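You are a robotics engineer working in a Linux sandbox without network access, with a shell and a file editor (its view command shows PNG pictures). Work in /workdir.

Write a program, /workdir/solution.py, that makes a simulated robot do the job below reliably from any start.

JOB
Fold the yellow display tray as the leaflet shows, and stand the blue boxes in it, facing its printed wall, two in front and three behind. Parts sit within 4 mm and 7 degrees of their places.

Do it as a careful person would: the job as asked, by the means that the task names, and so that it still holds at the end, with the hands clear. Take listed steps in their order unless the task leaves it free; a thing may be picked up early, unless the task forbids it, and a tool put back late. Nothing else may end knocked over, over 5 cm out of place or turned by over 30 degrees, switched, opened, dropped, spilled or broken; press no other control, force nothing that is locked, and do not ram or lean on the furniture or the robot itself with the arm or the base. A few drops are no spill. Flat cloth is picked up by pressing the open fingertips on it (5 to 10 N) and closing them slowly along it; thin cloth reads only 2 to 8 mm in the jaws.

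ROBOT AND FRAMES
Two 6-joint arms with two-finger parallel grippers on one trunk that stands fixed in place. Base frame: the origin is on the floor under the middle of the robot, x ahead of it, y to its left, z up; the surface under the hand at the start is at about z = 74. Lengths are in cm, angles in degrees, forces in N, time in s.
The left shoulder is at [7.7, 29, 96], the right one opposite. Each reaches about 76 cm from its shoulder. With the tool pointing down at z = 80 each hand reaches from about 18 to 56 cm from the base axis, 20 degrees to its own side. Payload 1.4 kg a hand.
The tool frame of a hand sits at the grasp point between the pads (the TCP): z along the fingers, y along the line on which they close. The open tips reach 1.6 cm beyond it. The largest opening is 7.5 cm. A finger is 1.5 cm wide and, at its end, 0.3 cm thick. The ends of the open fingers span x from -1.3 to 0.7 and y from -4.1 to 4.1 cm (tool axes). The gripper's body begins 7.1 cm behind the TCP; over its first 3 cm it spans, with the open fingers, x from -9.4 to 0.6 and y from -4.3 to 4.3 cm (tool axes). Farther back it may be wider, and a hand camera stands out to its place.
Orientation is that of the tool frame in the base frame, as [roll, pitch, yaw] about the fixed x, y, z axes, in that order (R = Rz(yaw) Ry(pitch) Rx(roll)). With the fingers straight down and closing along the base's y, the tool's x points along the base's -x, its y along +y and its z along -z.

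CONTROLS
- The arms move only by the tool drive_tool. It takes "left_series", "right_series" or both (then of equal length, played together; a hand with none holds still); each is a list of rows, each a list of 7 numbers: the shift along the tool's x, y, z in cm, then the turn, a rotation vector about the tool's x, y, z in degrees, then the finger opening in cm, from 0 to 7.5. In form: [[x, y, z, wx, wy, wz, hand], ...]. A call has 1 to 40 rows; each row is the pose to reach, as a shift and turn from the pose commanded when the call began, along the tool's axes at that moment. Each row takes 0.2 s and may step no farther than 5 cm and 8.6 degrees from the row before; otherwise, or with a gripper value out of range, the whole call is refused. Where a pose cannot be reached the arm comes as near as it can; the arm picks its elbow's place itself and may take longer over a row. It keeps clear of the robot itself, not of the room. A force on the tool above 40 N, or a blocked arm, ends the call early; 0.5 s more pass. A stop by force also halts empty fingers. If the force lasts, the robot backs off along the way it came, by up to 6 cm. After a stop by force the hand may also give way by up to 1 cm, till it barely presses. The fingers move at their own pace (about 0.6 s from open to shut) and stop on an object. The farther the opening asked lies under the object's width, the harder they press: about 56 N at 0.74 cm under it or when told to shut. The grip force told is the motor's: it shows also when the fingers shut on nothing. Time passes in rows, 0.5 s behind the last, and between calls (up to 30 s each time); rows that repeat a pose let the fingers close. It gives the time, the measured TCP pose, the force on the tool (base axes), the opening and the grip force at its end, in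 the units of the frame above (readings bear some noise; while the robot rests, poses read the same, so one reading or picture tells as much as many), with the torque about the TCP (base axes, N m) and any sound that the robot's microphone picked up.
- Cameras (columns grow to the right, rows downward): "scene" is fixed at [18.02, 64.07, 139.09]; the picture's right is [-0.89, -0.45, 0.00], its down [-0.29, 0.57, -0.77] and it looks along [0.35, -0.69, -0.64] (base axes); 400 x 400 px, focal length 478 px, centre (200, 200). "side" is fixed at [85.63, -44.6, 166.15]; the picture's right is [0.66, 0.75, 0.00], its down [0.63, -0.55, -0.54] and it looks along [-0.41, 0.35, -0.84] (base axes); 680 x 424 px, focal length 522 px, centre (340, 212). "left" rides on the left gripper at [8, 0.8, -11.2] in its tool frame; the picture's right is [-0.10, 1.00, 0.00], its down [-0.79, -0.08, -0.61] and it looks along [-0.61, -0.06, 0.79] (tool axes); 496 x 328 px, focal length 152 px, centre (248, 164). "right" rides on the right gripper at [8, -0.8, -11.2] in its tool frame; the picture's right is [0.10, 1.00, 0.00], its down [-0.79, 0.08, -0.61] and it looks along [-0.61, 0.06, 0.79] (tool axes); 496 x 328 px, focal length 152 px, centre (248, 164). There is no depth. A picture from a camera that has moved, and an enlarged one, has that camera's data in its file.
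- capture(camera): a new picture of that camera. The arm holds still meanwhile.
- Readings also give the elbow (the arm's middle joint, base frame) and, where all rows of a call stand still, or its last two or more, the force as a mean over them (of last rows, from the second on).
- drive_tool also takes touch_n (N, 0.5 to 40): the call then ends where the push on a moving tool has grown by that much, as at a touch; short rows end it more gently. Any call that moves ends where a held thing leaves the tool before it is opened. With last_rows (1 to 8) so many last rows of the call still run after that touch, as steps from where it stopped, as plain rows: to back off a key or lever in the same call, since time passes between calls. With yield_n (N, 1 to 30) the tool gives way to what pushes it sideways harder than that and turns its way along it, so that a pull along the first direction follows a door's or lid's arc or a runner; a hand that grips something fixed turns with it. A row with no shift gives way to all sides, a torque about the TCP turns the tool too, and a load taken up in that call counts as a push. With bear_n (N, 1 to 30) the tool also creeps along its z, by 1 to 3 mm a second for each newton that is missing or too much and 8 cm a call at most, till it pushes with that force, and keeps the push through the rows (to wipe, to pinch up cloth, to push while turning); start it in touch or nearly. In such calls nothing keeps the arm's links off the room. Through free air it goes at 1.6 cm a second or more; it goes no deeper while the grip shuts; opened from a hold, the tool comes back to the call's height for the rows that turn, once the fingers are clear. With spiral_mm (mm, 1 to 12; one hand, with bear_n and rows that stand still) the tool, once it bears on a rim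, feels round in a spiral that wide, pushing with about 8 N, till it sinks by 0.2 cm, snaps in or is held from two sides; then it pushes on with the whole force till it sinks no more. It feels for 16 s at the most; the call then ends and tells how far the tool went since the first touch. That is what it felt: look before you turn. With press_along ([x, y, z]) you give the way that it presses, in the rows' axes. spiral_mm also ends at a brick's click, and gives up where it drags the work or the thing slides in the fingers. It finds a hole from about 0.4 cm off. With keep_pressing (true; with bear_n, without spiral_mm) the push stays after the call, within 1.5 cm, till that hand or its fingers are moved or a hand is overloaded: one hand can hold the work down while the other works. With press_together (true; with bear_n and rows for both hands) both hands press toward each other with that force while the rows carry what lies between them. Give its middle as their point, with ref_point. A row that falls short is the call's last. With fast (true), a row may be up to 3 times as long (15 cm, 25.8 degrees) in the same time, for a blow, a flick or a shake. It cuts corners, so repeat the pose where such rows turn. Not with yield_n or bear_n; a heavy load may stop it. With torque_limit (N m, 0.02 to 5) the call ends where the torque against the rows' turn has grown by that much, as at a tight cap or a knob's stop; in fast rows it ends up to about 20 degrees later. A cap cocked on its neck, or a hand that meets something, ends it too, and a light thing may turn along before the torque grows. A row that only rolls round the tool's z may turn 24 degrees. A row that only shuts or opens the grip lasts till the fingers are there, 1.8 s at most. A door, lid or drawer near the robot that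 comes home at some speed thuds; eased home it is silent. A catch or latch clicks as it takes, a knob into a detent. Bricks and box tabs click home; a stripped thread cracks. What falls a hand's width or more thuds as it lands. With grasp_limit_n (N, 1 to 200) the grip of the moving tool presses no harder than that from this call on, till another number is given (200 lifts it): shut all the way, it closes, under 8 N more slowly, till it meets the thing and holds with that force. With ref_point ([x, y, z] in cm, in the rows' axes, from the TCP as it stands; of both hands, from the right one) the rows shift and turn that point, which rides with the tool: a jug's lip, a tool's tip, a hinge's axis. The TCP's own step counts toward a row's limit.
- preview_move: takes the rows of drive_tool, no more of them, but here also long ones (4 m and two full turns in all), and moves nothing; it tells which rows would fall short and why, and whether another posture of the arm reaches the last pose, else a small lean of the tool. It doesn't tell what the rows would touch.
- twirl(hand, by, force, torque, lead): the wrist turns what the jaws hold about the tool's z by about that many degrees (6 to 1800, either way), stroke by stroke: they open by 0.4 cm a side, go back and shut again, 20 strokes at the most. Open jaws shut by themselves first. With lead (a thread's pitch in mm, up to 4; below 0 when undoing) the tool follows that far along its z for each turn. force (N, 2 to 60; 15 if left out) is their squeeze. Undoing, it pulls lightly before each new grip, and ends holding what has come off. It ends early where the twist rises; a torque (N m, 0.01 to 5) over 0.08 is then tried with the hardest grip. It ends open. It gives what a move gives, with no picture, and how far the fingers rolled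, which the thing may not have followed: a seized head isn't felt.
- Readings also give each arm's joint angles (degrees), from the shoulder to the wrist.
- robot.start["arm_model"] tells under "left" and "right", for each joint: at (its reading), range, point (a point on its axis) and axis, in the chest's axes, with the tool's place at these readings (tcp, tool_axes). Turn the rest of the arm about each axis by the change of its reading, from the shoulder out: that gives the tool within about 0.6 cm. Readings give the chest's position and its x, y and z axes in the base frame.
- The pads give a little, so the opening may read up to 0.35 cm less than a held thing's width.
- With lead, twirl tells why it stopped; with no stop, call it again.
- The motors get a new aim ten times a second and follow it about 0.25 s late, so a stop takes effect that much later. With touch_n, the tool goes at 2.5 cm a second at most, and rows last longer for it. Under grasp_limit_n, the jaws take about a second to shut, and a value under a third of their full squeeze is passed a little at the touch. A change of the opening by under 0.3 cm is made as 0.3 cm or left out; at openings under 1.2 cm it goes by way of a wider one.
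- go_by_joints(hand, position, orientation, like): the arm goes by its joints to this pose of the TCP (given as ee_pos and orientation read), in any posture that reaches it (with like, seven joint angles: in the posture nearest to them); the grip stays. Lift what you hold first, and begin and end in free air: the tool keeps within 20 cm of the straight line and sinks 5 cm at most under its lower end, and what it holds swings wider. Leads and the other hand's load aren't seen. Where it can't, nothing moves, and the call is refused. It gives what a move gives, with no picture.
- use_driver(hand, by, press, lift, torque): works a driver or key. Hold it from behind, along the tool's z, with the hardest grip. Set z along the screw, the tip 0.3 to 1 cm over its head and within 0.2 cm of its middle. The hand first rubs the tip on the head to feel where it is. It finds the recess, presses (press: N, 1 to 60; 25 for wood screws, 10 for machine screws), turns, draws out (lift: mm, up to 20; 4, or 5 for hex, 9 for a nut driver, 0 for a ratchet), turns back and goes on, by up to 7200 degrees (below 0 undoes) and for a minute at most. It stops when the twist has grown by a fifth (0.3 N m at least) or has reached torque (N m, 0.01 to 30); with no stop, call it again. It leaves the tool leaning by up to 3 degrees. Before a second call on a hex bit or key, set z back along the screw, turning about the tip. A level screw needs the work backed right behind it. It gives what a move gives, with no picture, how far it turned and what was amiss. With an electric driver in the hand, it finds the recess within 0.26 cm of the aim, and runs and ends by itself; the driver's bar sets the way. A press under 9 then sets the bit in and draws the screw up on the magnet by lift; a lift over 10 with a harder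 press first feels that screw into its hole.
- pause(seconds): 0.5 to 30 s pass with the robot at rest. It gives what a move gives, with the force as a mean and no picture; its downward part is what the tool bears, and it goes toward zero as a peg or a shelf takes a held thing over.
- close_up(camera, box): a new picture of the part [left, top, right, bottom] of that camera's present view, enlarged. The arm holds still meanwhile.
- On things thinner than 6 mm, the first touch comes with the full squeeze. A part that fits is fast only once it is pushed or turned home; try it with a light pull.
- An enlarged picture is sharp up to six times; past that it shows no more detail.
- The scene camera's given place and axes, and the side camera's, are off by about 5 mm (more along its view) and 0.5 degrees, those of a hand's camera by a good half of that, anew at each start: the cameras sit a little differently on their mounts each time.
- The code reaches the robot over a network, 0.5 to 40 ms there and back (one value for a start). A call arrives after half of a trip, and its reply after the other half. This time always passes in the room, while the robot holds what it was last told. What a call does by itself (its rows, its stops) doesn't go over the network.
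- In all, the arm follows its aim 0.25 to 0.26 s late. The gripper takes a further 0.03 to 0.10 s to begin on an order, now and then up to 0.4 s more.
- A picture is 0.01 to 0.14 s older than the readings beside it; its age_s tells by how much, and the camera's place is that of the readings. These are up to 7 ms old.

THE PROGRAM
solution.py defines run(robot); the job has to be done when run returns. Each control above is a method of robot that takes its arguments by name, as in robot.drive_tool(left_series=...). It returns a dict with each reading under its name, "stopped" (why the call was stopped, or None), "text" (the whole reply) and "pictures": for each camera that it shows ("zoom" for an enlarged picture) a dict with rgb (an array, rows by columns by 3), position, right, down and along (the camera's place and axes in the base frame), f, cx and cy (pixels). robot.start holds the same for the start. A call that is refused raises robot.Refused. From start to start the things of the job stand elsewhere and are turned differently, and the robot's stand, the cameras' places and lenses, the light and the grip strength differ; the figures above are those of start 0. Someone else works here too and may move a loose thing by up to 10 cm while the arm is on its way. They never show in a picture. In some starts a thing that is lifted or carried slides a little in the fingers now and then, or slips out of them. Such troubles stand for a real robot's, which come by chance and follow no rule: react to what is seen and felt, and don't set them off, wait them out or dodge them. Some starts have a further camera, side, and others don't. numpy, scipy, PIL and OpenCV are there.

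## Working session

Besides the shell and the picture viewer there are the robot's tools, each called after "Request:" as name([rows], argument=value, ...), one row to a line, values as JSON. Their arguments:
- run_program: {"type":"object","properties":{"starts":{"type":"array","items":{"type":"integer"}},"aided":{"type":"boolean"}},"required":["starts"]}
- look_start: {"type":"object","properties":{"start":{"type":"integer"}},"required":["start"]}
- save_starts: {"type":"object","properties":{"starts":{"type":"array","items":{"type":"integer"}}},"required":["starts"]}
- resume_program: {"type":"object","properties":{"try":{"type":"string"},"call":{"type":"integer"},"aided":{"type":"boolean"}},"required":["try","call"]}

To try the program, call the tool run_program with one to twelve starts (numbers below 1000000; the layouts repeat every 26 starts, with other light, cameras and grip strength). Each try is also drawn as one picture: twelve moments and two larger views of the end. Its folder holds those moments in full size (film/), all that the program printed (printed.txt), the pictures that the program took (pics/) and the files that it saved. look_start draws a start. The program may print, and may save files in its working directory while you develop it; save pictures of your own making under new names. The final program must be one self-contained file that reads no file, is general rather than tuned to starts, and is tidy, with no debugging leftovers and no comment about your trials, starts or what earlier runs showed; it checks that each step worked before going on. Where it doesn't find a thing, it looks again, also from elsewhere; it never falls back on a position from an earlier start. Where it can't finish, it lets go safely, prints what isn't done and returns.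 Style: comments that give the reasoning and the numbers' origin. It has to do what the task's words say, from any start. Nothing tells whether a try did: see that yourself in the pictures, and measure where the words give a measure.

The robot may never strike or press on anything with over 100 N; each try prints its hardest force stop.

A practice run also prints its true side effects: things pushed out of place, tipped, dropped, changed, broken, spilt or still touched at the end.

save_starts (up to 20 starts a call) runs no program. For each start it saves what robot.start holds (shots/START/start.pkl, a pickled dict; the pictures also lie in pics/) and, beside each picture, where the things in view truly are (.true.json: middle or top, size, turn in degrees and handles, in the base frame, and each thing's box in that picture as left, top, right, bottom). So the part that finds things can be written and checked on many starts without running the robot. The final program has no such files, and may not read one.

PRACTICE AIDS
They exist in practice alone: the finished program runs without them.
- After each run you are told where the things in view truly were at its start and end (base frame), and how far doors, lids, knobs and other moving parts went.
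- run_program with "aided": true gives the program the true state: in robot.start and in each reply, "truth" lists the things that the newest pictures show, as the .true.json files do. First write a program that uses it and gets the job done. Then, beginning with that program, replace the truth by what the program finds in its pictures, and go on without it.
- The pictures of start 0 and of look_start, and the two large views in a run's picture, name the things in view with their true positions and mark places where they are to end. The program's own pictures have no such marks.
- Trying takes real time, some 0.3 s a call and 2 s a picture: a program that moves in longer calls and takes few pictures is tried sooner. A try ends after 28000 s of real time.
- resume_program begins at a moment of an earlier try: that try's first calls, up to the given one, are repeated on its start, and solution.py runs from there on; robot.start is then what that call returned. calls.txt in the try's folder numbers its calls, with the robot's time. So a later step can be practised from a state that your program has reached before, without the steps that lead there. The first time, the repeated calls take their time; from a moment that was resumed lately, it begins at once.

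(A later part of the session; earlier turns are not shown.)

```bash
cd /workdir; cat > solution.py <<'E'
from PIL import Image
def run(robot):
    for cam,box,n in [("side",[420,160,680,424],"a"),("scene",[0,30,160,280],"b"),("scene",[0,70,80,150],"c"),("scene",[40,80,120,160],"d"),("scene",[0,140,80,220],"e"),("scene",[30,170,110,250],"f"),("scene",[70,120,150,200],"g"),("side",[280,130,470,370],"h"),("side",[330,135,450,225],"i"),("side",[285,260,425,370],"j"),("side",[425,95,525,180],"k"),("side",[190,245,280,320],"l")]:
        r=robot.close_up(camera=cam,box=box)
        p=r["pictures"]["zoom"]
        print(n,p["rgb"].shape,{k:v for k,v in p.items() if k!='rgb'})
        Image.fromarray(p["rgb"]).save(f"z_{n}.png")
    print(r["text"])
    print([a for a in dir(robot)])
E
python3 - <<'E'
import pickle,numpy as np
from PIL import Image
ims=[]
for s in range(12):
    st=pickle.load(open(f'/workdir/shots/{s}/start.pkl','rb'))
    ims.append(st['pictures']['scene']['rgb'])
    print(s,{k:v for k,v in st['pictures']['scene'].items() if k!='rgb'})
    print(s,st['pictures']['side']['rgb'].shape,{k:v for k,v in st['pictures']['side'].items() if k!='rgb'})
Image.fromarray(np.vstack([np.hstack(ims[i*4:i*4+4]) for i in range(3)])).save('/workdir/pics/m.png')
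E
```

```text
0 {'position': array([ 18.02,  64.07, 139.09]), 'right': array([-0.8924, -0.4512,  0.    ]), 'down': array([-0.2885,  0.5707, -0.7688]), 'along': array([ 0.3469, -0.6861, -0.6394]), 'f': 478.5, 'cx': 200.0, 'cy': 200.0, 'age_s': 0.058}
0 (424, 680, 3) {'position': array([ 85.63, -44.6 , 166.15]), 'right': array([0.6581, 0.7529, 0.    ]), 'down': array([ 0.6346, -0.5548, -0.538 ]), 'along': array([-0.4051,  0.3541, -0.8429]), 'f': 522.0, 'cx': 340.0, 'cy': 212.0, 'age_s': 0.114}
1 {'position': array([ 61.11,  52.33, 155.94]), 'right': array([-0.9111,  0.4121,  0.    ]), 'down': array([ 0.3281,  0.7254, -0.605 ]), 'along': array([-0.2494, -0.5513, -0.7962]), 'f': 424.8, 'cx': 200.0, 'cy': 200.0, 'age_s': 0.085}
1 (424, 680, 3) {'position': array([-33.55,  68.53, 213.25]), 'right': array([-0.6795, -0.7337,  0.    ]), 'down': array([-0.5753,  0.5327, -0.6207]), 'along': array([ 0.4554, -0.4218, -0.784 ]), 'f': 582.5, 'cx': 340.0, 'cy': 212.0, 'age_s': 0.088}
2 {'position': array([ 59.04,  70.95, 147.72]), 'right': array([-0.9679,  0.2513,  0.    ]), 'down': array([ 0.1769,  0.6813, -0.7103]), 'along': array([-0.1785, -0.6875, -0.7039]), 'f': 428.1, 'cx': 200.0, 'cy': 200.0, 'age_s': 0.041}
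2 (424, 680, 3) {'position': array([-29.58, 108.37, 192.26]), 'right': array([-0.8235, -0.5673,  0.    ]), 'down': array([-0.3562,  0.5171, -0.7783]), 'along': array([ 0.4416, -0.6409, -0.6279]), 'f': 582.5, 'cx': 340.0, 'cy': 212.0, 'age_s': 0.048}
3 {'position': array([ 74.87,  61.83, 141.72]), 'right': array([-0.9196,  0.3928,  0.    ]), 'down': array([ 0.2607,  0.6103, -0.7481]), 'along': array([-0.2938, -0.688 , -0.6636]), 'f': 429.5, 'cx': 200.0, 'cy': 200.0, 'age_s': 0.107}
3 (424, 680, 3) {'position': array([ 13.17,  -4.77, 175.29]), 'right': array([-0.0935, -0.9956,  0.    ]), 'down': array([-0.9403,  0.0883, -0.3287]), 'along': array([ 0.3273, -0.0307, -0.9444]), 'f': 560.5, 'cx': 340.0, 'cy': 212.0, 'age_s': 0.096}
4 {'position': array([ -3.18,  64.62, 134.84]), 'right': array([-0.8177, -0.5757,  0.    ]), 'down': array([-0.3182,  0.452 , -0.8333]), 'along': array([ 0.4798, -0.6814, -0.5527]), 'f': 385.7, 'cx': 200.0, 'cy': 200.0, 'age_s': 0.025}
4 (424, 680, 3) {'position': array([ 55.23,  77.45, 139.08]), 'right': array([-0.9801,  0.1984,  0.    ]), 'down': array([ 0.1154,  0.5699, -0.8136]), 'along': array([-0.1614, -0.7974, -0.5814]), 'f': 500.6, 'cx': 340.0, 'cy': 212.0, 'age_s': 0.052}
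5 {'position': array([ 66.47, 112.58, 160.67]), 'right': array([-0.9918,  0.1277,  0.    ]), 'down': array([ 0.0684,  0.5314, -0.8444]), 'along': array([-0.1078, -0.8374, -0.5358]), 'f': 549.5, 'cx': 200.0, 'cy': 200.0, 'age_s': 0.073}
5 (424, 680, 3) {'position': array([  1.07, 121.38, 113.45]), 'right': array([-0.9251, -0.3797,  0.    ]), 'down': array([-0.0759,  0.1849, -0.9798]), 'along': array([ 0.3721, -0.9064, -0.1999]), 'f': 582.5, 'cx': 340.0, 'cy': 212.0, 'age_s': 0.104}
6 {'position': array([ 24.71,  51.22, 166.17]), 'right': array([-0.9434, -0.3318,  0.    ]), 'down': array([-0.2695,  0.7663, -0.5832]), 'along': array([ 0.1935, -0.5502, -0.8123]), 'f': 484.9, 'cx': 200.0, 'cy': 200.0, 'age_s': 0.113}
6 (424, 680, 3) {'position': array([ 68.95, -47.3 , 166.16]), 'right': array([0.8026, 0.5966, 0.    ]), 'down': array([ 0.5165, -0.6948, -0.5004]), 'along': array([-0.2985,  0.4016, -0.8658]), 'f': 417.8, 'cx': 340.0, 'cy': 212.0, 'age_s': 0.088}
7 {'position': array([ 29.05,  77.74, 136.04]), 'right': array([-0.9641, -0.2655,  0.    ]), 'down': array([-0.163 ,  0.5916, -0.7896]), 'along': array([ 0.2097, -0.7612, -0.6137]), 'f': 451.3, 'cx': 200.0, 'cy': 200.0, 'age_s': 0.084}
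7 (424, 680, 3) {'position': array([-34.88, 116.85, 177.84]), 'right': array([-0.8144, -0.5803,  0.    ]), 'down': array([-0.329 ,  0.4618, -0.8237]), 'along': array([ 0.478 , -0.6708, -0.567 ]), 'f': 582.5, 'cx': 340.0, 'cy': 212.0, 'age_s': 0.085}
8 {'position': array([ 18.37,  50.37, 150.53]), 'right': array([-0.9047, -0.426 ,  0.    ]), 'down': array([-0.3075,  0.6531, -0.692 ]), 'along': array([ 0.2948, -0.6261, -0.7219]), 'f': 383.5, 'cx': 200.0, 'cy': 200.0, 'age_s': 0.107}
8 (424, 680, 3) {'position': array([ 75.52,  76.08, 174.43]), 'right': array([-0.9501,  0.312 ,  0.    ]), 'down': array([ 0.2211,  0.6733, -0.7055]), 'along': array([-0.2201, -0.6703, -0.7087]), 'f': 582.5, 'cx': 340.0, 'cy': 212.0, 'age_s': 0.08}
9 {'position': array([ 74.31,  42.64, 157.68]), 'right': array([-0.854 ,  0.5203,  0.    ]), 'down': array([ 0.4262,  0.6994, -0.5737]), 'along': array([-0.2985, -0.49  , -0.819 ]), 'f': 382.1, 'cx': 200.0, 'cy': 200.0, 'age_s': 0.045}
9 (424, 680, 3) {'position': array([-92.2 , 187.61, 227.93]), 'right': array([-0.8128, -0.5826,  0.    ]), 'down': array([-0.3014,  0.4205, -0.8557]), 'along': array([ 0.4986, -0.6955, -0.5174]), 'f': 582.5, 'cx': 340.0, 'cy': 212.0, 'age_s': 0.042}
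10 {'position': array([ 20.67,  85.96, 160.67]), 'right': array([-0.9435, -0.3313,  0.    ]), 'down': array([-0.2123,  0.6045, -0.7678]), 'along': array([ 0.2544, -0.7244, -0.6407]), 'f': 549.5, 'cx': 200.0, 'cy': 200.0, 'age_s': 0.062}
10 (424, 680, 3) {'position': array([ 81.19, -55.76, 155.26]), 'right': array([0.7457, 0.6663, 0.    ]), 'down': array([ 0.5329, -0.5964, -0.6003]), 'along': array([-0.3999,  0.4476, -0.7998]), 'f': 480.5, 'cx': 340.0, 'cy': 212.0, 'age_s': 0.117}
11 {'position': array([ 76.45,  32.36, 159.41]), 'right': array([-0.7364,  0.6766,  0.    ]), 'down': array([ 0.5371,  0.5846, -0.608 ]), 'along': array([-0.4114, -0.4477, -0.7939]), 'f': 364.2, 'cx': 200.0, 'cy': 200.0, 'age_s': 0.051}
11 (424, 680, 3) {'position': array([ 23.44, -30.19, 177.84]), 'right': array([ 0.7582, -0.652 ,  0.    ]), 'down': array([-0.6116, -0.7113, -0.3463]), 'along': array([ 0.2258,  0.2626, -0.9381]), 'f': 485.9, 'cx': 340.0, 'cy': 212.0, 'age_s': 0.054}
```

Request:
run_program(starts=[5], aided=true)

```text
start 5: the program ran to its end; ended at 1 s after 12 calls; force stops 0; side effects: none; picture: runs/003_start5/film.png
truly, at the start (base frame, cm): yellow display tray middle [53.3, 1.2, 74.1], turned -78.0 degrees; cistern block box middle [48.8, 29.8, 78.1], turned -86.0 degrees; cistern block box middle [69.8, 24.5, 78.1], turned -118.0 degrees; cistern block box middle [41.1, -28.1, 78.1], turned 73.0 degrees; cistern block box middle [51.2, -31.7, 78.1], turned -114.0 degrees; cistern block box middle [66.8, -24.2, 78.1], turned -122.0 degrees; yellow display tray left inner wall middle [49.2, 20.7, 74.1], turned to 0.0 degrees (shut 90.0, open 0.0); yellow display tray left front ear middle [41.2, 13.0, 74.1], turned to 0.0 degrees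 (shut 90.0, open 0.0); yellow display tray left wall top middle [49.8, 17.8, 74.1], turned to 0.0 degrees (shut 90.0, open 0.0)
truly, at the end (base frame, cm): yellow display tray middle [53.3, 1.2, 74.1], turned -78.0 degrees; cistern block box middle [48.8, 29.8, 78.1], turned -86.0 degrees; cistern block box middle [69.8, 24.5, 78.1], turned -118.0 degrees; cistern block box middle [41.1, -28.1, 78.1], turned 73.0 degrees; cistern block box middle [51.2, -31.7, 78.1], turned -114.0 degrees; cistern block box middle [66.8, -24.2, 78.1], turned -122.0 degrees; yellow display tray left inner wall middle [49.2, 20.7, 74.1], turned to 0.0 degrees (shut 90.0, open 0.0); yellow display tray left front ear middle [41.2, 13.0, 74.1], turned to 0.0 degrees (shut 90.0, open 0.0); yellow display tray left wall top middle [49.8, 17.8, 74.1], turned to 0.0 degrees (shut 90.0, open 0.0)
truly, parts that move: yellow display tray left inner wall turns from 90 (shut) to 0 (open) degrees: 0 at the start, 0 to 0 on the way, 0 at the end; yellow display tray left front ear turns from 90 (shut) to 0 (open) degrees: 0 at the start, 0 to 0 on the way, 0 at the end; yellow display tray left wall top turns from 90 (shut) to 0 (open) degrees: 0 at the start, 0 to 0 on the way, 0 at the end
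 112.58, 160.67]), 'right': array([-0.9918,  0.1277,  0.    ]), 'down': array([ 0.0684,  0.5314, -0.8444]), 'along': array([-0.1078, -0.8374, -0.5358]), 'f': 2747.5, 'cx': 1000.0, 'cy': 300.0, 'age_s': 0.118}
f (400, 400, 3) {'position': array([ 66.47, 112.58, 160.67]), 'right': array([-0.9918,  0.1277,  0.    ]), 'down': array([ 0.0684,  0.5314, -0.8444]), 'along': array([-0.1078, -0.8374, -0.5358]), 'f': 2747.5, 'cx': 850.0, 'cy': 150.0, 'age_s': 0.075}
g (400, 400, 3) {'position': array([ 66.47, 112.58, 160.67]), 'right': array([-0.9918,  0.1277,  0.    ]), 'down': array([ 0.0684,  0.5314, -0.8444]), 'along': array([-0.1078, -0.8374, -0.5358]), 'f': 2747.5, 'cx': 650.0, 'cy': 400.0, 'age_s': 0.099}
h (424, 680, 3) {'position': array([  1.07, 121.38, 113.45]), 'right': array([-0.9251, -0.3797,  0.    ]), 'down': array([-0.0759,  0.1849, -0.9798]), 'along': array([ 0.3721, -0.9064, -0.1999]), 'f': 1029.0, 'cx': 278.2, 'cy': 144.9, 'age_s': 0.107}
i (424, 680, 3) {'position': array([  1.07, 121.38, 113.45]), 'right': array([-0.9251, -0.3797,  0.    ]), 'down': array([-0.0759,  0.1849, -0.9798]), 'along': array([ 0.3721, -0.9064, -0.1999]), 'f': 2744.1, 'cx': 104.4, 'cy': 362.8, 'age_s': 0.068}
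j (424, 680, 3) {'position': array([  1.07, 121.38, 113.45]), 'right': array([-0.9251, -0.3797,  0.    ]), 'down': array([-0.0759,  0.1849, -0.9798]), 'along': array([ 0.3721, -0.9064, -0.1999]), 'f': 2245.1, 'cx': 282.2, 'cy': -185.0, 'age_s': 0.105}
k (424, 680, 3) {'position': array([  1.07, 121.38, 113.45]), 'right': array([-0.9251, -0.3797,  0.    ]), 'down': array([-0.0759,  0.1849, -0.9798]), 'along': array([ 0.3721, -0.9064, -0.1999]), 'f': 2905.5, 'cx': -333.4, 'cy': 583.6, 'age_s': 0.086}
l (424, 680, 3) {'position': array([  1.07, 121.38, 113.45]), 'right': array([-0.9251, -0.3797,  0.    ]), 'down': array([-0.0759,  0.1849, -0.9798]), 'along': array([ 0.3721, -0.9064, -0.1999]), 'f': 3292.9, 'cx': 933.6, 'cy': -186.6, 'age_s': 0.123}
5.65 times; it has an f, cx and cy of its own
['Refused', '__class__', '__copy__', '__deepcopy__', '__delattr__', '__dict__', '__dir__', '__doc__', '__eq__', '__firstlineno__', '__format__', '__ge__', '__getattr__', '__getattribute__', '__getstate__', '__gt__', '__hash__', '__init__', '__init_subclass__', '__le__', '__lt__', '__module__', '__ne__', '__new__', '__reduce__', '__reduce_ex__', '__repr__', '__setattr__', '__sizeof__', '__static_attributes__', '__str__', '__subclasshook__', '__weakref__', '_answer', '_n', 'start']
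```

View /workdir/pics/m.png

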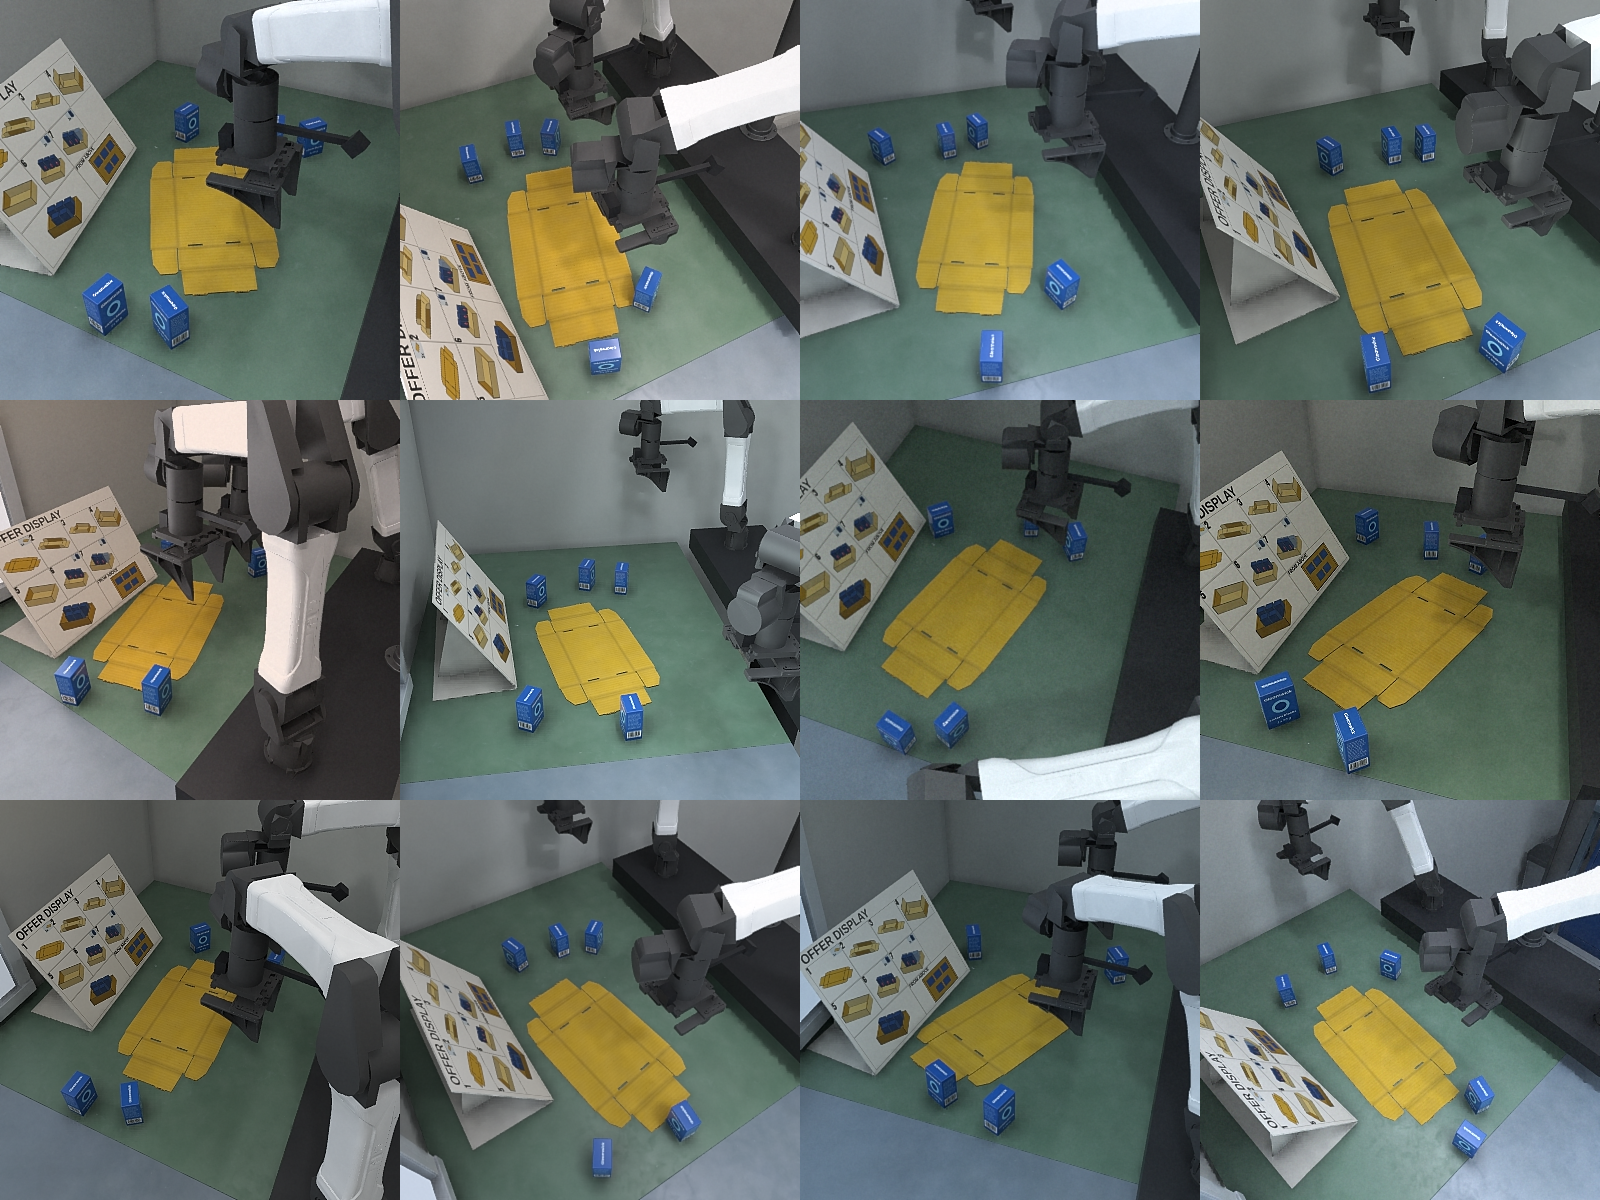

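```bash
cd /workdir; ls runs runs/003_start5 runs/003_start5/*/; cat > solution.py <<'E'
from PIL import Image
import pickle
def run(robot):
    L=[]
    for cam,box,n in [("scene",[0,45,180,225],"a"),("scene",[15,115,85,185],"b"),("scene",[60,70,130,140],"c"),("scene",[50,150,120,220],"d"),("scene",[100,105,170,175],"e"),("scene",[70,115,140,185],"f")]:
        r=robot.close_up(camera=cam,box=box)
        p=r["pictures"]["zoom"]
        L.append(p)
        Image.fromarray(p["rgb"]).save(f"z_{n}.png")
    pickle.dump(L,open("z.pkl","wb"))
    print(robot.start["truth"])
E
```

```text
runs:
003_start5

runs/003_start5:
calls.txt
film
film.png
pics
printed.txt
solution.py
z_a.png
z_b.png
z_c.png
z_d.png
z_e.png
z_f.png
z_g.png
z_h.png
z_i.png
z_j.png
z_k.png
z_l.png

runs/003_start5/film/:
00_0s.png
01_0s.png
02_0s.png
03_0s.png
04_0s.png
05_0s.png
06_1s.png
07_1s.png
08_1s.png
09_1s.png
10_1s.png
11_1s.png

runs/003_start5/pics/:
000_left.json
000_left.png
000_right.json
000_right.png
000_scene.json
000_scene.png
000_side.json
000_side.png
001_zoom.json
001_zoom.png
002_zoom.json
002_zoom.png
003_zoom.json
003_zoom.png
004_zoom.json
004_zoom.png
005_zoom.json
005_zoom.png
006_zoom.json
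006_zoom.png
007_zoom.json
007_zoom.png
008_zoom.json
008_zoom.png
009_zoom.json
009_zoom.png
010_zoom.json
010_zoom.png
011_zoom.json
011_zoom.png
012_zoom.json
012_zoom.png
```

Request:
run_program(starts=[8], aided=true)

```text
start 8: the program ran to its end; ended at 0 s after 6 calls; force stops 0; side effects: none; picture: runs/004_start8/film.png
truly, at the start (base frame, cm): yellow display tray middle [50.3, -9.2, 74.1], turned -88.0 degrees; cistern block box middle [47.9, 20.7, 78.1], turned -55.0 degrees; cistern block box middle [59.2, 23.4, 78.1], turned -90.0 degrees; cistern block box middle [34.1, -34.1, 78.1], turned -92.0 degrees; cistern block box middle [42.8, -35.9, 78.1], turned 138.0 degrees; cistern block box middle [59.1, -36.8, 78.1], turned -126.0 degrees; yellow display tray left front ear middle [40.3, 4.5, 74.1], turned to 0.0 degrees (shut 90.0, open 0.0); yellow display tray front wall middle [40.7, -9.6, 74.1], turned to 0.0 degrees (shut 90.0, open 0.0); yellow display tray right front ear middle [41.4, -23.6, 74.1], turned to 0.0 degrees (shut 90.0, open 0.0); yellow display tray left wall top middle [49.6, 7.8, 74.1], turned to 0.0 degrees (shut 90.0, open 0.0); yellow display tray left inner wall middle [49.5, 10.7, 74.1], turned to 0.0 degrees (shut 90.0, open 0.0); yellow display tray left outer wall middle [49.8, 4.8, 74.1], turned to 0.0 degrees (shut 90.0, open 0.0); yellow display tray right outer wall middle [50.8, -23.2, 74.1], turned to 0.0 degrees (shut 90.0, open 0.0); yellow display tray right wall top middle [51.0, -26.2, 74.1], turned to 0.0 degrees (shut 90.0, open 0.0); yellow display tray right inner wall middle [51.1, -29.1, 74.1], turned to 0.0 degrees (shut 90.0, open 0.0); yellow display tray back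 wall middle [59.9, -8.8, 74.1], turned to 0.0 degrees (shut 90.0, open 0.0)
truly, at the end (base frame, cm): yellow display tray middle [50.3, -9.2, 74.1], turned -88.0 degrees; cistern block box middle [47.9, 20.7, 78.1], turned -55.0 degrees; cistern block box middle [59.2, 23.4, 78.1], turned -90.0 degrees; cistern block box middle [34.1, -34.1, 78.1], turned -92.0 degrees; cistern block box middle [42.8, -35.9, 78.1], turned 138.0 degrees; cistern block box middle [59.1, -36.8, 78.1], turned -126.0 degrees; yellow display tray left front ear middle [40.3, 4.5, 74.1], turned to 0.0 degrees (shut 90.0, open 0.0); yellow display tray front wall middle [40.7, -9.6, 74.1], turned to 0.0 degrees (shut 90.0, open 0.0); yellow display tray right front ear middle [41.4, -23.6, 74.1], turned to 0.0 degrees (shut 90.0, open 0.0); yellow display tray left wall top middle [49.6, 7.8, 74.1], turned to 0.0 degrees (shut 90.0, open 0.0); yellow display tray left inner wall middle [49.5, 10.7, 74.1], turned to 0.0 degrees (shut 90.0, open 0.0); yellow display tray left outer wall middle [49.8, 4.8, 74.1], turned to 0.0 degrees (shut 90.0, open 0.0); yellow display tray right outer wall middle [50.8, -23.2, 74.1], turned to 0.0 degrees (shut 90.0, open 0.0); yellow display tray right wall top middle [51.0, -26.2, 74.1], turned to 0.0 degrees (shut 90.0, open 0.0); yellow display tray right inner wall middle [51.1, -29.1, 74.1], turned to 0.0 degrees (shut 90.0, open 0.0); yellow display tray back wall middle [59.9, -8.8, 74.1], turned to 0.0 degrees (shut 90.0, open 0.0)
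truly, parts that move: yellow display tray left front ear turns from 90 (shut) to 0 (open) degrees: 0 at the start, 0 to 0 on the way, 0 at the end; yellow display tray front wall turns from 90 (shut) to 0 (open) degrees: 0 at the start, 0 to 0 on the way, 0 at the end; yellow display tray right front ear turns from 90 (shut) to 0 (open) degrees: 0 at the start, 0 to 0 on the way, 0 at the end; yellow display tray left wall top turns from 90 (shut) to 0 (open) degrees: 0 at the start, 0 to 0 on the way, 0 at the end; yellow display tray left inner wall turns from 90 (shut) to 0 (open) degrees: 0 at the start, 0 to 0 on the way, 0 at the end; yellow display tray left outer wall turns from 90 (shut) to 0 (open) degrees: 0 at the start, 0 to 0 on the way, 0 at the end; yellow display tray right outer wall turns from 90 (shut) to 0 (open) degrees: 0 at the start, 0 to 0 on the way, 0 at the end; yellow display tray right wall top turns from 90 (shut) to 0 (open) degrees: 0 at the start, 0 to 0 on the way, 0 at the end
 -90.0, 'tilt': 0, 'foot_top_z': [74.0, 82.2]}, {'name': 'cistern block box', 'centre': [34.1, -34.1, 78.1], 'size': [5.4, 3.6, 8.2], 'yaw': -92.0, 'tilt': 0, 'foot_top_z': [74.0, 82.2]}, {'name': 'cistern block box', 'centre': [42.8, -35.9, 78.1], 'size': [5.4, 3.6, 8.2], 'yaw': 138.0, 'tilt': 0, 'foot_top_z': [74.0, 82.2]}, {'name': 'cistern block box', 'centre': [59.1, -36.8, 78.1], 'size': [5.4, 3.6, 8.2], 'yaw': -126.0, 'tilt': 0, 'foot_top_z': [74.0, 82.2]}, {'name': 'yellow display tray left front ear', 'centre': [40.3, 4.5, 74.1], 'handles': [[40.6, 7.1, 74.1]], 'moves': 'turns', 'axis': [1.0, 0.04, 0.0], 'pivot': [40.3, 1.4, 74.1], 'now': 0.0, 'shut_open': [90.0, 0.0]}, {'name': 'yellow display tray front wall', 'centre': [40.7, -9.6, 74.1], 'moves':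 'turns', 'axis': [-0.04, 1.0, 0.0], 'pivot': [43.4, -9.5, 74.1], 'now': 0.0, 'shut_open': [90.0, 0.0]}, {'name': 'yellow display tray right front ear', 'centre': [41.4, -23.6, 74.1], 'handles': [[41.9, -26.2, 74.1]], 'moves': 'turns', 'axis': [-1.0, -0.04, 0.0], 'pivot': [41.1, -20.6, 74.1], 'now': 0.0, 'shut_open': [90.0, 0.0]}, {'name': 'yellow display tray left wall top', 'centre': [49.6, 7.8, 74.1], 'moves': 'turns', 'axis': [1.0, 0.04, 0.0], 'pivot': [49.7, 7.4, 74.1], 'now': 0.0, 'shut_open': [90.0, 0.0]}, {'name': 'yellow display tray left inner wall', 'centre': [49.5, 10.7, 74.1], 'handles': [[49.5, 12.5, 74.1]], 'moves': 'turns', 'axis': [1.0, 0.04, 0.0], 'pivot': [49.6, 8.1, 74.1], 'now': 0.0, 'shut_open': [90.0, 0.0]}, {'name': 'yellow display tray left outer wall', 'centre': [49.8, 4.8, 74.1], 'moves': 'turns', 'axis': [1.0, 0.04, 0.0], 'pivot': [49.9, 2.1, 74.1], 'now': 0.0, 'shut_open': [90.0, 0.0]}, {'name': 'yellow display tray right outer wall', 'centre': [50.8, -23.2, 74.1], 'moves': 'turns', 'axis': [-1.0, -0.04, 0.0], 'pivot': [50.7, -20.5, 74.1], 'now': 0.0, 'shut_open': [90.0, 0.0]}, {'name': 'yellow display tray right wall top', 'centre': [51.0, -26.2, 74.1], 'moves': 'turns', 'axis': [-1.0, -0.04, 0.0], 'pivot': [50.9, -25.8, 74.1], 'now': 0.0, 'shut_open': [90.0, 0.0]}, {'name': 'yellow display tray right inner wall', 'centre': [51.1, -29.1, 74.1], 'handles': [[51.1, -30.9, 74.1]], 'moves': 'turns', 'axis': [-1.0, -0.04, 0.0], 'pivot': [51.0, -26.5, 74.1], 'now': 0.0, 'shut_open': [90.0, 0.0]}, {'name': 'yellow display tray back wall', 'centre': [59.9, -8.8, 74.1], 'moves': 'turns', 'axis': [0.04, -1.0, 0.0], 'pivot': [57.2, -8.9, 74.1], 'now': 0.0, 'shut_open': [90.0, 0.0]}]
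```

```bash
cd /workdir; python3 - <<'E'
import numpy as np
from PIL import Image
ims=[np.array(Image.open(f'runs/004_start8/z_{n}.png').resize((600,600),Image.LANCZOS)) for n in 'abcdef']
Image.fromarray(np.vstack([np.hstack(ims[i*3:i*3+3]) for i in range(2)])).save('/workdir/pics/m.png')
E
```

```text
(no output)
```

View /workdir/pics/m.png

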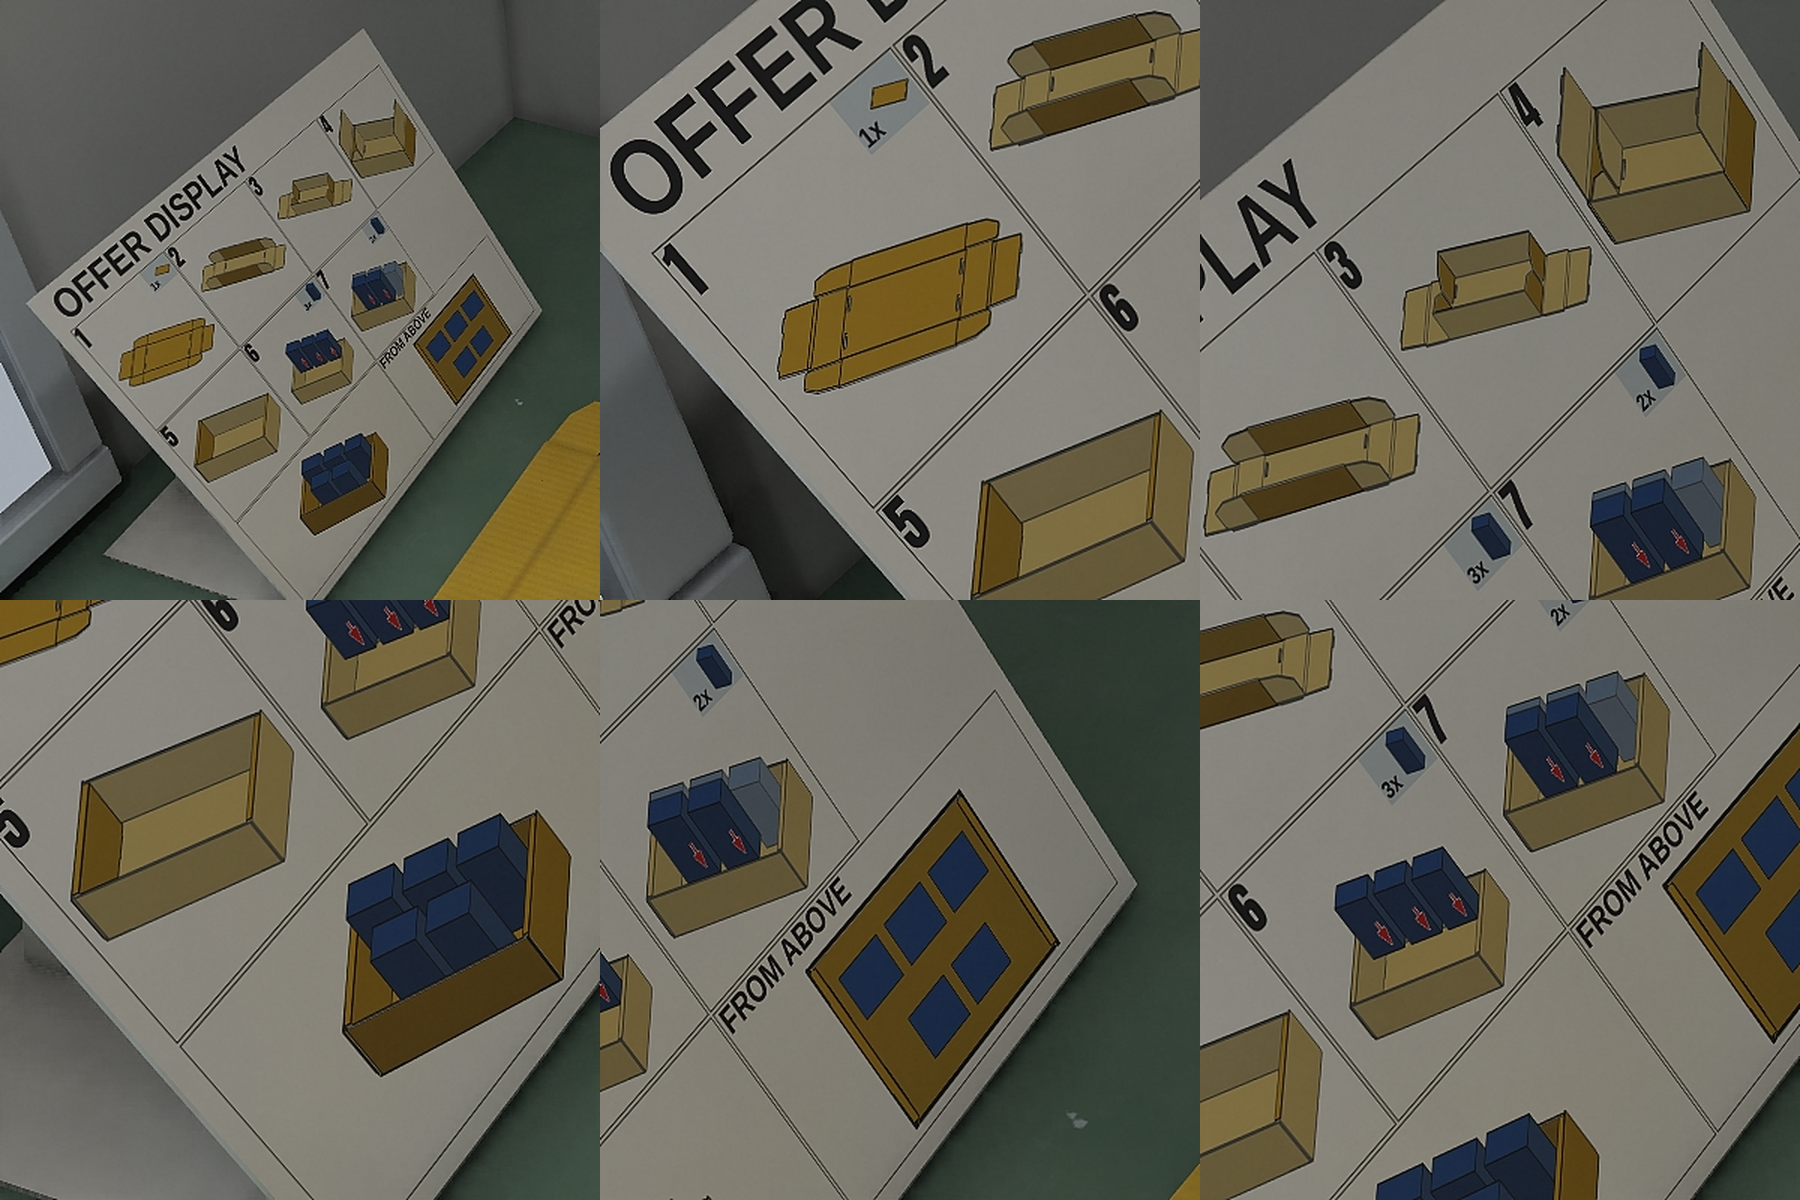

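View /workdir/runs/004_start8/film.png

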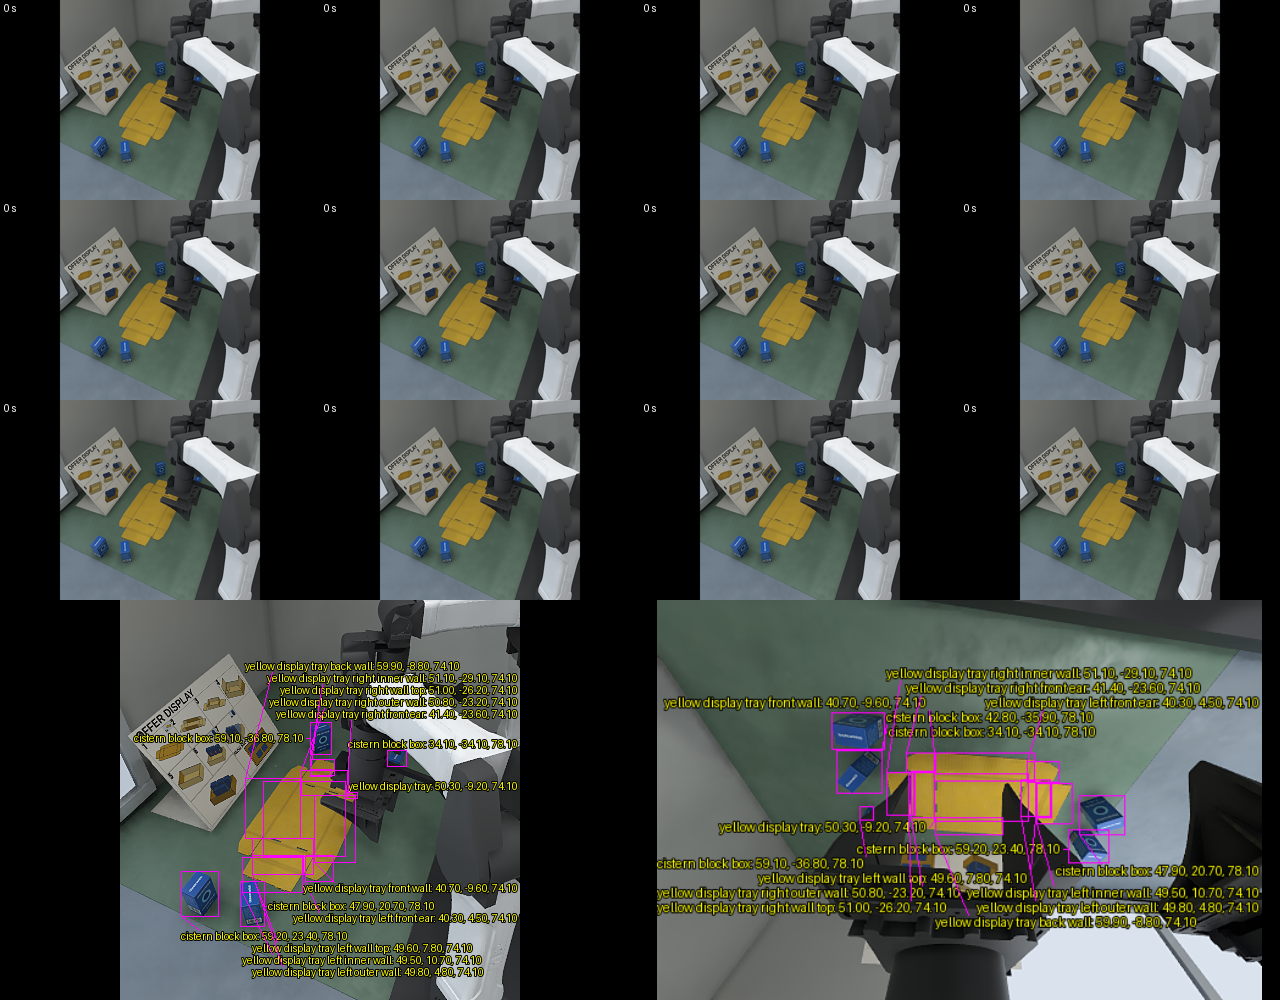

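```bash
cd /workdir; cat > rect.py <<'E'
import numpy as np,cv2,pickle
from PIL import Image
L=pickle.load(open('runs/004_start8/z.pkl','rb'))
im=L[4]['rgb']
big=cv2.resize(im,None,fx=4,fy=4,interpolation=cv2.INTER_CUBIC)
Image.fromarray(big[450:1450,500:1300]).save('pics/m.png')
hsv=cv2.cvtColor(im,cv2.COLOR_RGB2HSV)
src=np.float32([[(807-600)/1.5,(971-600)/1.5],[(959-600)/1.5,(790-600)/1.5],[(1059-600)/1.5,(942-600)/1.5],[(917-600)/1.5,(1128-600)/1.5]])
S=40
dst=np.float32([[0,0],[23.0,0],[23.0,14.2],[0,14.2]])*S+80
H=cv2.getPerspectiveTransform(src,dst)
out=cv2.warpPerspective(im,H,(23*S+160,14*S+180),flags=cv2.INTER_CUBIC)
Image.fromarray(np.clip(out*2.0,0,255).astype(np.uint8)).save('pics/m.png')
m=(out[...,2].astype(int)>out[...,0]).astype(np.uint8)
n,l,st,c=cv2.connectedComponentsWithStats(m)
for i in range(1,n):
    if st[i,4]>5000: print((c[i]-80)/S-[11.5,7.1],st[i,2:4]/S)
E
python3 rect.py
```

```text
[-6.74114625 -3.11972859] [5.425 3.65 ]
[-0.06803008 -3.09416988] [5.425 3.625]
[ 6.60106187 -3.06929739] [5.425 3.65 ]
[-3.39613083  2.97958202] [5.4   3.625]
[3.25864349 3.00469206] [5.4   3.625]
```

View /workdir/pics/m.png

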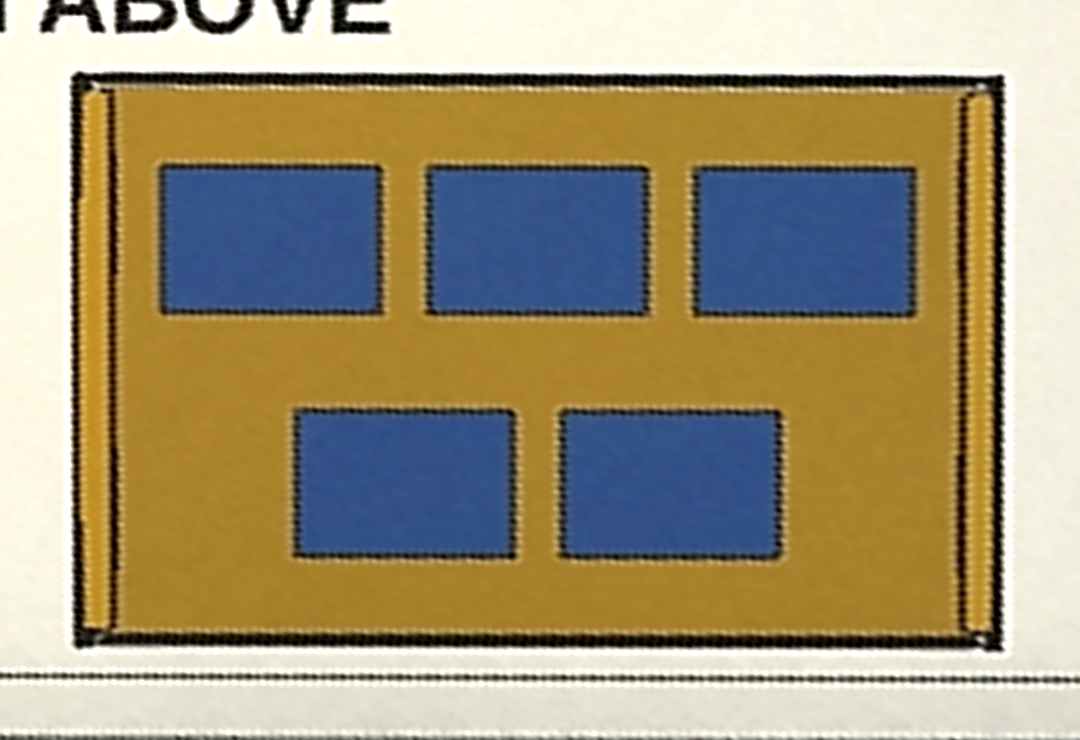

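Request:
look_start(start=9)

```text
time: 0.0
left_ee_pos: [36.16, 16.16, 95.23]
left_orientation: [179.7, 0.3, -180.0]
left_wrist_force: [0.8, 1.4, -0.7]
left_wrist_torque: [0.01, 0.02, -0.02]
left_grip_width: 7.5
left_grip_force: 0.0
left_joint angles: [22.0, 22.1, 0.0, 84.4, 73.3, 90.3, 21.9]
left_elbow: [17.11, 25.5, 120.5]
right_ee_pos: [26.96, -45.15, 97.03]
right_orientation: [-179.2, 0.0, 179.7]
right_wrist_force: [0.3, 0.8, 0.4]
right_wrist_torque: [-0.03, -0.02, -0.04]
right_grip_width: 7.5
right_grip_force: 0.0
right_joint angles: [-30.5, 4.8, 0.0, 101.9, 73.0, 90.7, -30.1]
right_elbow: [9.6, -32.1, 122.29]
chest position: [0.01, -0.01, 95.99]
chest axes: [[1.0, 0.0004, 0.0], [-0.0004, 1.0, 0.0], [0.0, 0.0, 1.0]]
pictures: runs/005_start9/pics/000_scene.png, runs/005_start9/pics/000_right.png, runs/005_start9/pics/000_left.png, runs/005_start9/pics/000_side.png
```

View /workdir/runs/005_start9/pics/000_scene.png

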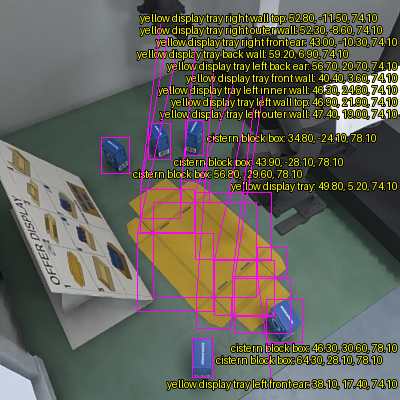

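```bash
cd /workdir; cat > solution.py <<'E'
from PIL import Image
import pickle
def run(robot):
    L=[]
    for cam,box,n in [("scene",[115,165,300,350],"a"),("scene",[122,175,202,255],"b"),("scene",[205,260,285,340],"c"),("scene",[95,110,215,180],"d"),("scene",[250,290,310,350],"e"),("scene",[225,140,335,250],"f")]:
        r=robot.close_up(camera=cam,box=box)
        p=r["pictures"]["zoom"]
        L.append(p)
        Image.fromarray(p["rgb"]).save(f"z_{n}.png")
    pickle.dump(L,open("z.pkl","wb"))
    print(r["text"])
    print([t['name'] for t in r["truth"]])
    r=robot.drive_tool(left_series=[[0,0,-1,0,0,0,0]])
    print(r["text"], r.keys(), r["pictures"].keys())
    print([t['name'] for t in r["truth"]])
E
```

```text
(no output)
```

Request:
run_program(starts=[9], aided=true)

```text
start 9: the program ran to its end; ended at 2 s after 7 calls; force stops 0; side effects: none; picture: runs/006_start9/film.png
truly, at the start (base frame, cm): yellow display tray middle [49.8, 5.2, 74.1], turned -80.0 degrees; cistern block box middle [46.3, 30.6, 78.1], turned -93.0 degrees; cistern block box middle [64.3, 28.1, 78.1], turned -123.0 degrees; cistern block box middle [34.8, -24.1, 78.1], turned 39.0 degrees; cistern block box middle [43.9, -28.1, 78.1], turned -93.0 degrees; cistern block box middle [56.8, -29.6, 78.1], turned -74.0 degrees; yellow display tray left front ear middle [38.1, 17.4, 74.1], turned to 0.0 degrees (shut 90.0, open 0.0); yellow display tray left outer wall middle [47.4, 19.0, 74.1], turned to 0.0 degrees (shut 90.0, open 0.0); yellow display tray left wall top middle [46.9, 21.9, 74.1], turned to 0.0 degrees (shut 90.0, open 0.0); yellow display tray left inner wall middle [46.3, 24.8, 74.1], turned to 0.0 degrees (shut 90.0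, open 0.0); yellow display tray front wall middle [40.4, 3.6, 74.1], turned to 0.0 degrees (shut 90.0, open 0.0); yellow display tray left back ear middle [56.7, 20.7, 74.1], turned to 0.0 degrees (shut 90.0, open 0.0); yellow display tray back wall middle [59.2, 6.9, 74.1], turned to 0.0 degrees (shut 90.0, open 0.0); yellow display tray right front ear middle [43.0, -10.3, 74.1], turned to 0.0 degrees (shut 90.0, open 0.0); yellow display tray right outer wall middle [52.3, -8.6, 74.1], turned to 0.0 degrees (shut 90.0, open 0.0); yellow display tray right wall top middle [52.8, -11.5, 74.1], turned to 0.0 degrees (shut 90.0, open 0.0)
truly, at the end (base frame, cm): yellow display tray middle [49.8, 5.2, 74.1], turned -80.0 degrees; cistern block box middle [46.3, 30.6, 78.1], turned -93.0 degrees; cistern block box middle [64.3, 28.1, 78.1], turned -123.0 degrees; cistern block box middle [34.8, -24.1, 78.1], turned 39.0 degrees; cistern block box middle [43.9, -28.1, 78.1], turned -93.0 degrees; cistern block box middle [56.8, -29.6, 78.1], turned -74.0 degrees; yellow display tray left front ear middle [38.1, 17.4, 74.1], turned to 0.0 degrees (shut 90.0, open 0.0); yellow display tray left outer wall middle [47.4, 19.0, 74.1], turned to 0.0 degrees (shut 90.0, open 0.0); yellow display tray left wall top middle [46.9, 21.9, 74.1], turned to 0.0 degrees (shut 90.0, open 0.0); yellow display tray left inner wall middle [46.3, 24.8, 74.1], turned to 0.0 degrees (shut 90.0, open 0.0); yellow display tray front wall middle [40.4, 3.6, 74.1], turned to 0.0 degrees (shut 90.0, open 0.0); yellow display tray left back ear middle [56.7, 20.7, 74.1], turned to 0.0 degrees (shut 90.0, open 0.0); yellow display tray back wall middle [59.2, 6.9, 74.1], turned to 0.0 degrees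 (shut 90.0, open 0.0); yellow display tray right front ear middle [43.0, -10.3, 74.1], turned to 0.0 degrees (shut 90.0, open 0.0); yellow display tray right outer wall middle [52.3, -8.6, 74.1], turned to 0.0 degrees (shut 90.0, open 0.0); yellow display tray right wall top middle [52.8, -11.5, 74.1], turned to 0.0 degrees (shut 90.0, open 0.0)
truly, parts that move: yellow display tray left front ear turns from 90 (shut) to 0 (open) degrees: 0 at the start, 0 to 0 on the way, 0 at the end; yellow display tray left outer wall turns from 90 (shut) to 0 (open) degrees: 0 at the start, 0 to 0 on the way, 0 at the end; yellow display tray left wall top turns from 90 (shut) to 0 (open) degrees: 0 at the start, 0 to 0 on the way, 0 at the end; yellow display tray left inner wall turns from 90 (shut) to 0 (open) degrees: 0 at the start, 0 to 0 on the way, 0 at the end; yellow display tray front wall turns from 90 (shut) to 0 (open) degrees: 0 at the start, 0 to 0 on the way, 0 at the end; yellow display tray left back ear turns from 90 (shut) to 0 (open) degrees: 0 at the start, 0 to 0 on the way, 0 at the end; yellow display tray back wall turns from 90 (shut) to 0 (open) degrees: 0 at the start, 0 to 0 on the way, 0 at the end; yellow display tray right front ear turns from 90 (shut) to 0 (open) degrees: 0 at the start, 0 to 0 on the way, 0 at the end
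3.64 times; it has an f, cx and cy of its own
['yellow display tray', 'cistern block box', 'cistern block box', 'cistern block box', 'cistern block box', 'cistern block box', 'yellow display tray left front ear', 'yellow display tray left outer wall', 'yellow display tray left wall top', 'yellow display tray left inner wall', 'yellow display tray front wall', 'yellow display tray left back ear', 'yellow display tray back wall', 'yellow display tray right front ear', 'yellow display tray right outer wall', 'yellow display tray right wall top']
time: 2.0
left_ee_pos: [36.03, 16.22, 95.82]
left_orientation: [179.6, -0.1, 179.9]
left_wrist_force: [-2.5, 1.1, -2.2]
left_wrist_torque: [-0.02, -0.02, 0.0]
left_grip_width: 0.0
left_grip_force: 35.2
left_joint angles: [22.0, 22.1, 0.0, 83.0, 75.1, 90.3, 21.9]
left_elbow: [17.11, 25.5, 120.5]
right_ee_pos: [26.95, -45.16, 97.03]
right_orientation: [-179.2, 0.0, 179.7]
right_wrist_force: [-0.4, -0.9, 0.8]
right_wrist_torque: [-0.02, 0.01, -0.02]
right_grip_width: 7.5
right_grip_force: 0.0
right_joint angles: [-30.5, 4.8, 0.0, 101.9, 73.0, 90.7, -30.1]
right_elbow: [9.6, -32.1, 122.29]
left joints allow a turn about the tool's z of: [140.0, -100.0]
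chest position: [0.01, -0.01, 95.99]
chest axes: [[1.0, 0.0, 0.0], [0.0, 1.0, 0.0], [0.0, 0.0, 1.0]] dict_keys(['stopped', 'text', 'time', 'left_ee_pos', 'left_orientation', 'left_wrist_force', 'left_wrist_torque', 'left_grip_width', 'left_grip_force', 'left_joint angles', 'left_elbow', 'right_ee_pos', 'right_orientation', 'right_wrist_force', 'right_wrist_torque', 'right_grip_width', 'right_grip_force', 'right_joint angles', 'right_elbow', "left joints allow a turn about the tool's z of", 'chest position', 'chest axes', 'truth', 'pictures']) dict_keys([])
['yellow display tray', 'cistern block box', 'cistern block box', 'cistern block box', 'cistern block box', 'cistern block box', 'yellow display tray left front ear', 'yellow display tray left outer wall', 'yellow display tray left wall top', 'yellow display tray left inner wall', 'yellow display tray front wall', 'yellow display tray left back ear', 'yellow display tray back wall', 'yellow display tray right front ear', 'yellow display tray right outer wall', 'yellow display tray right wall top']
```

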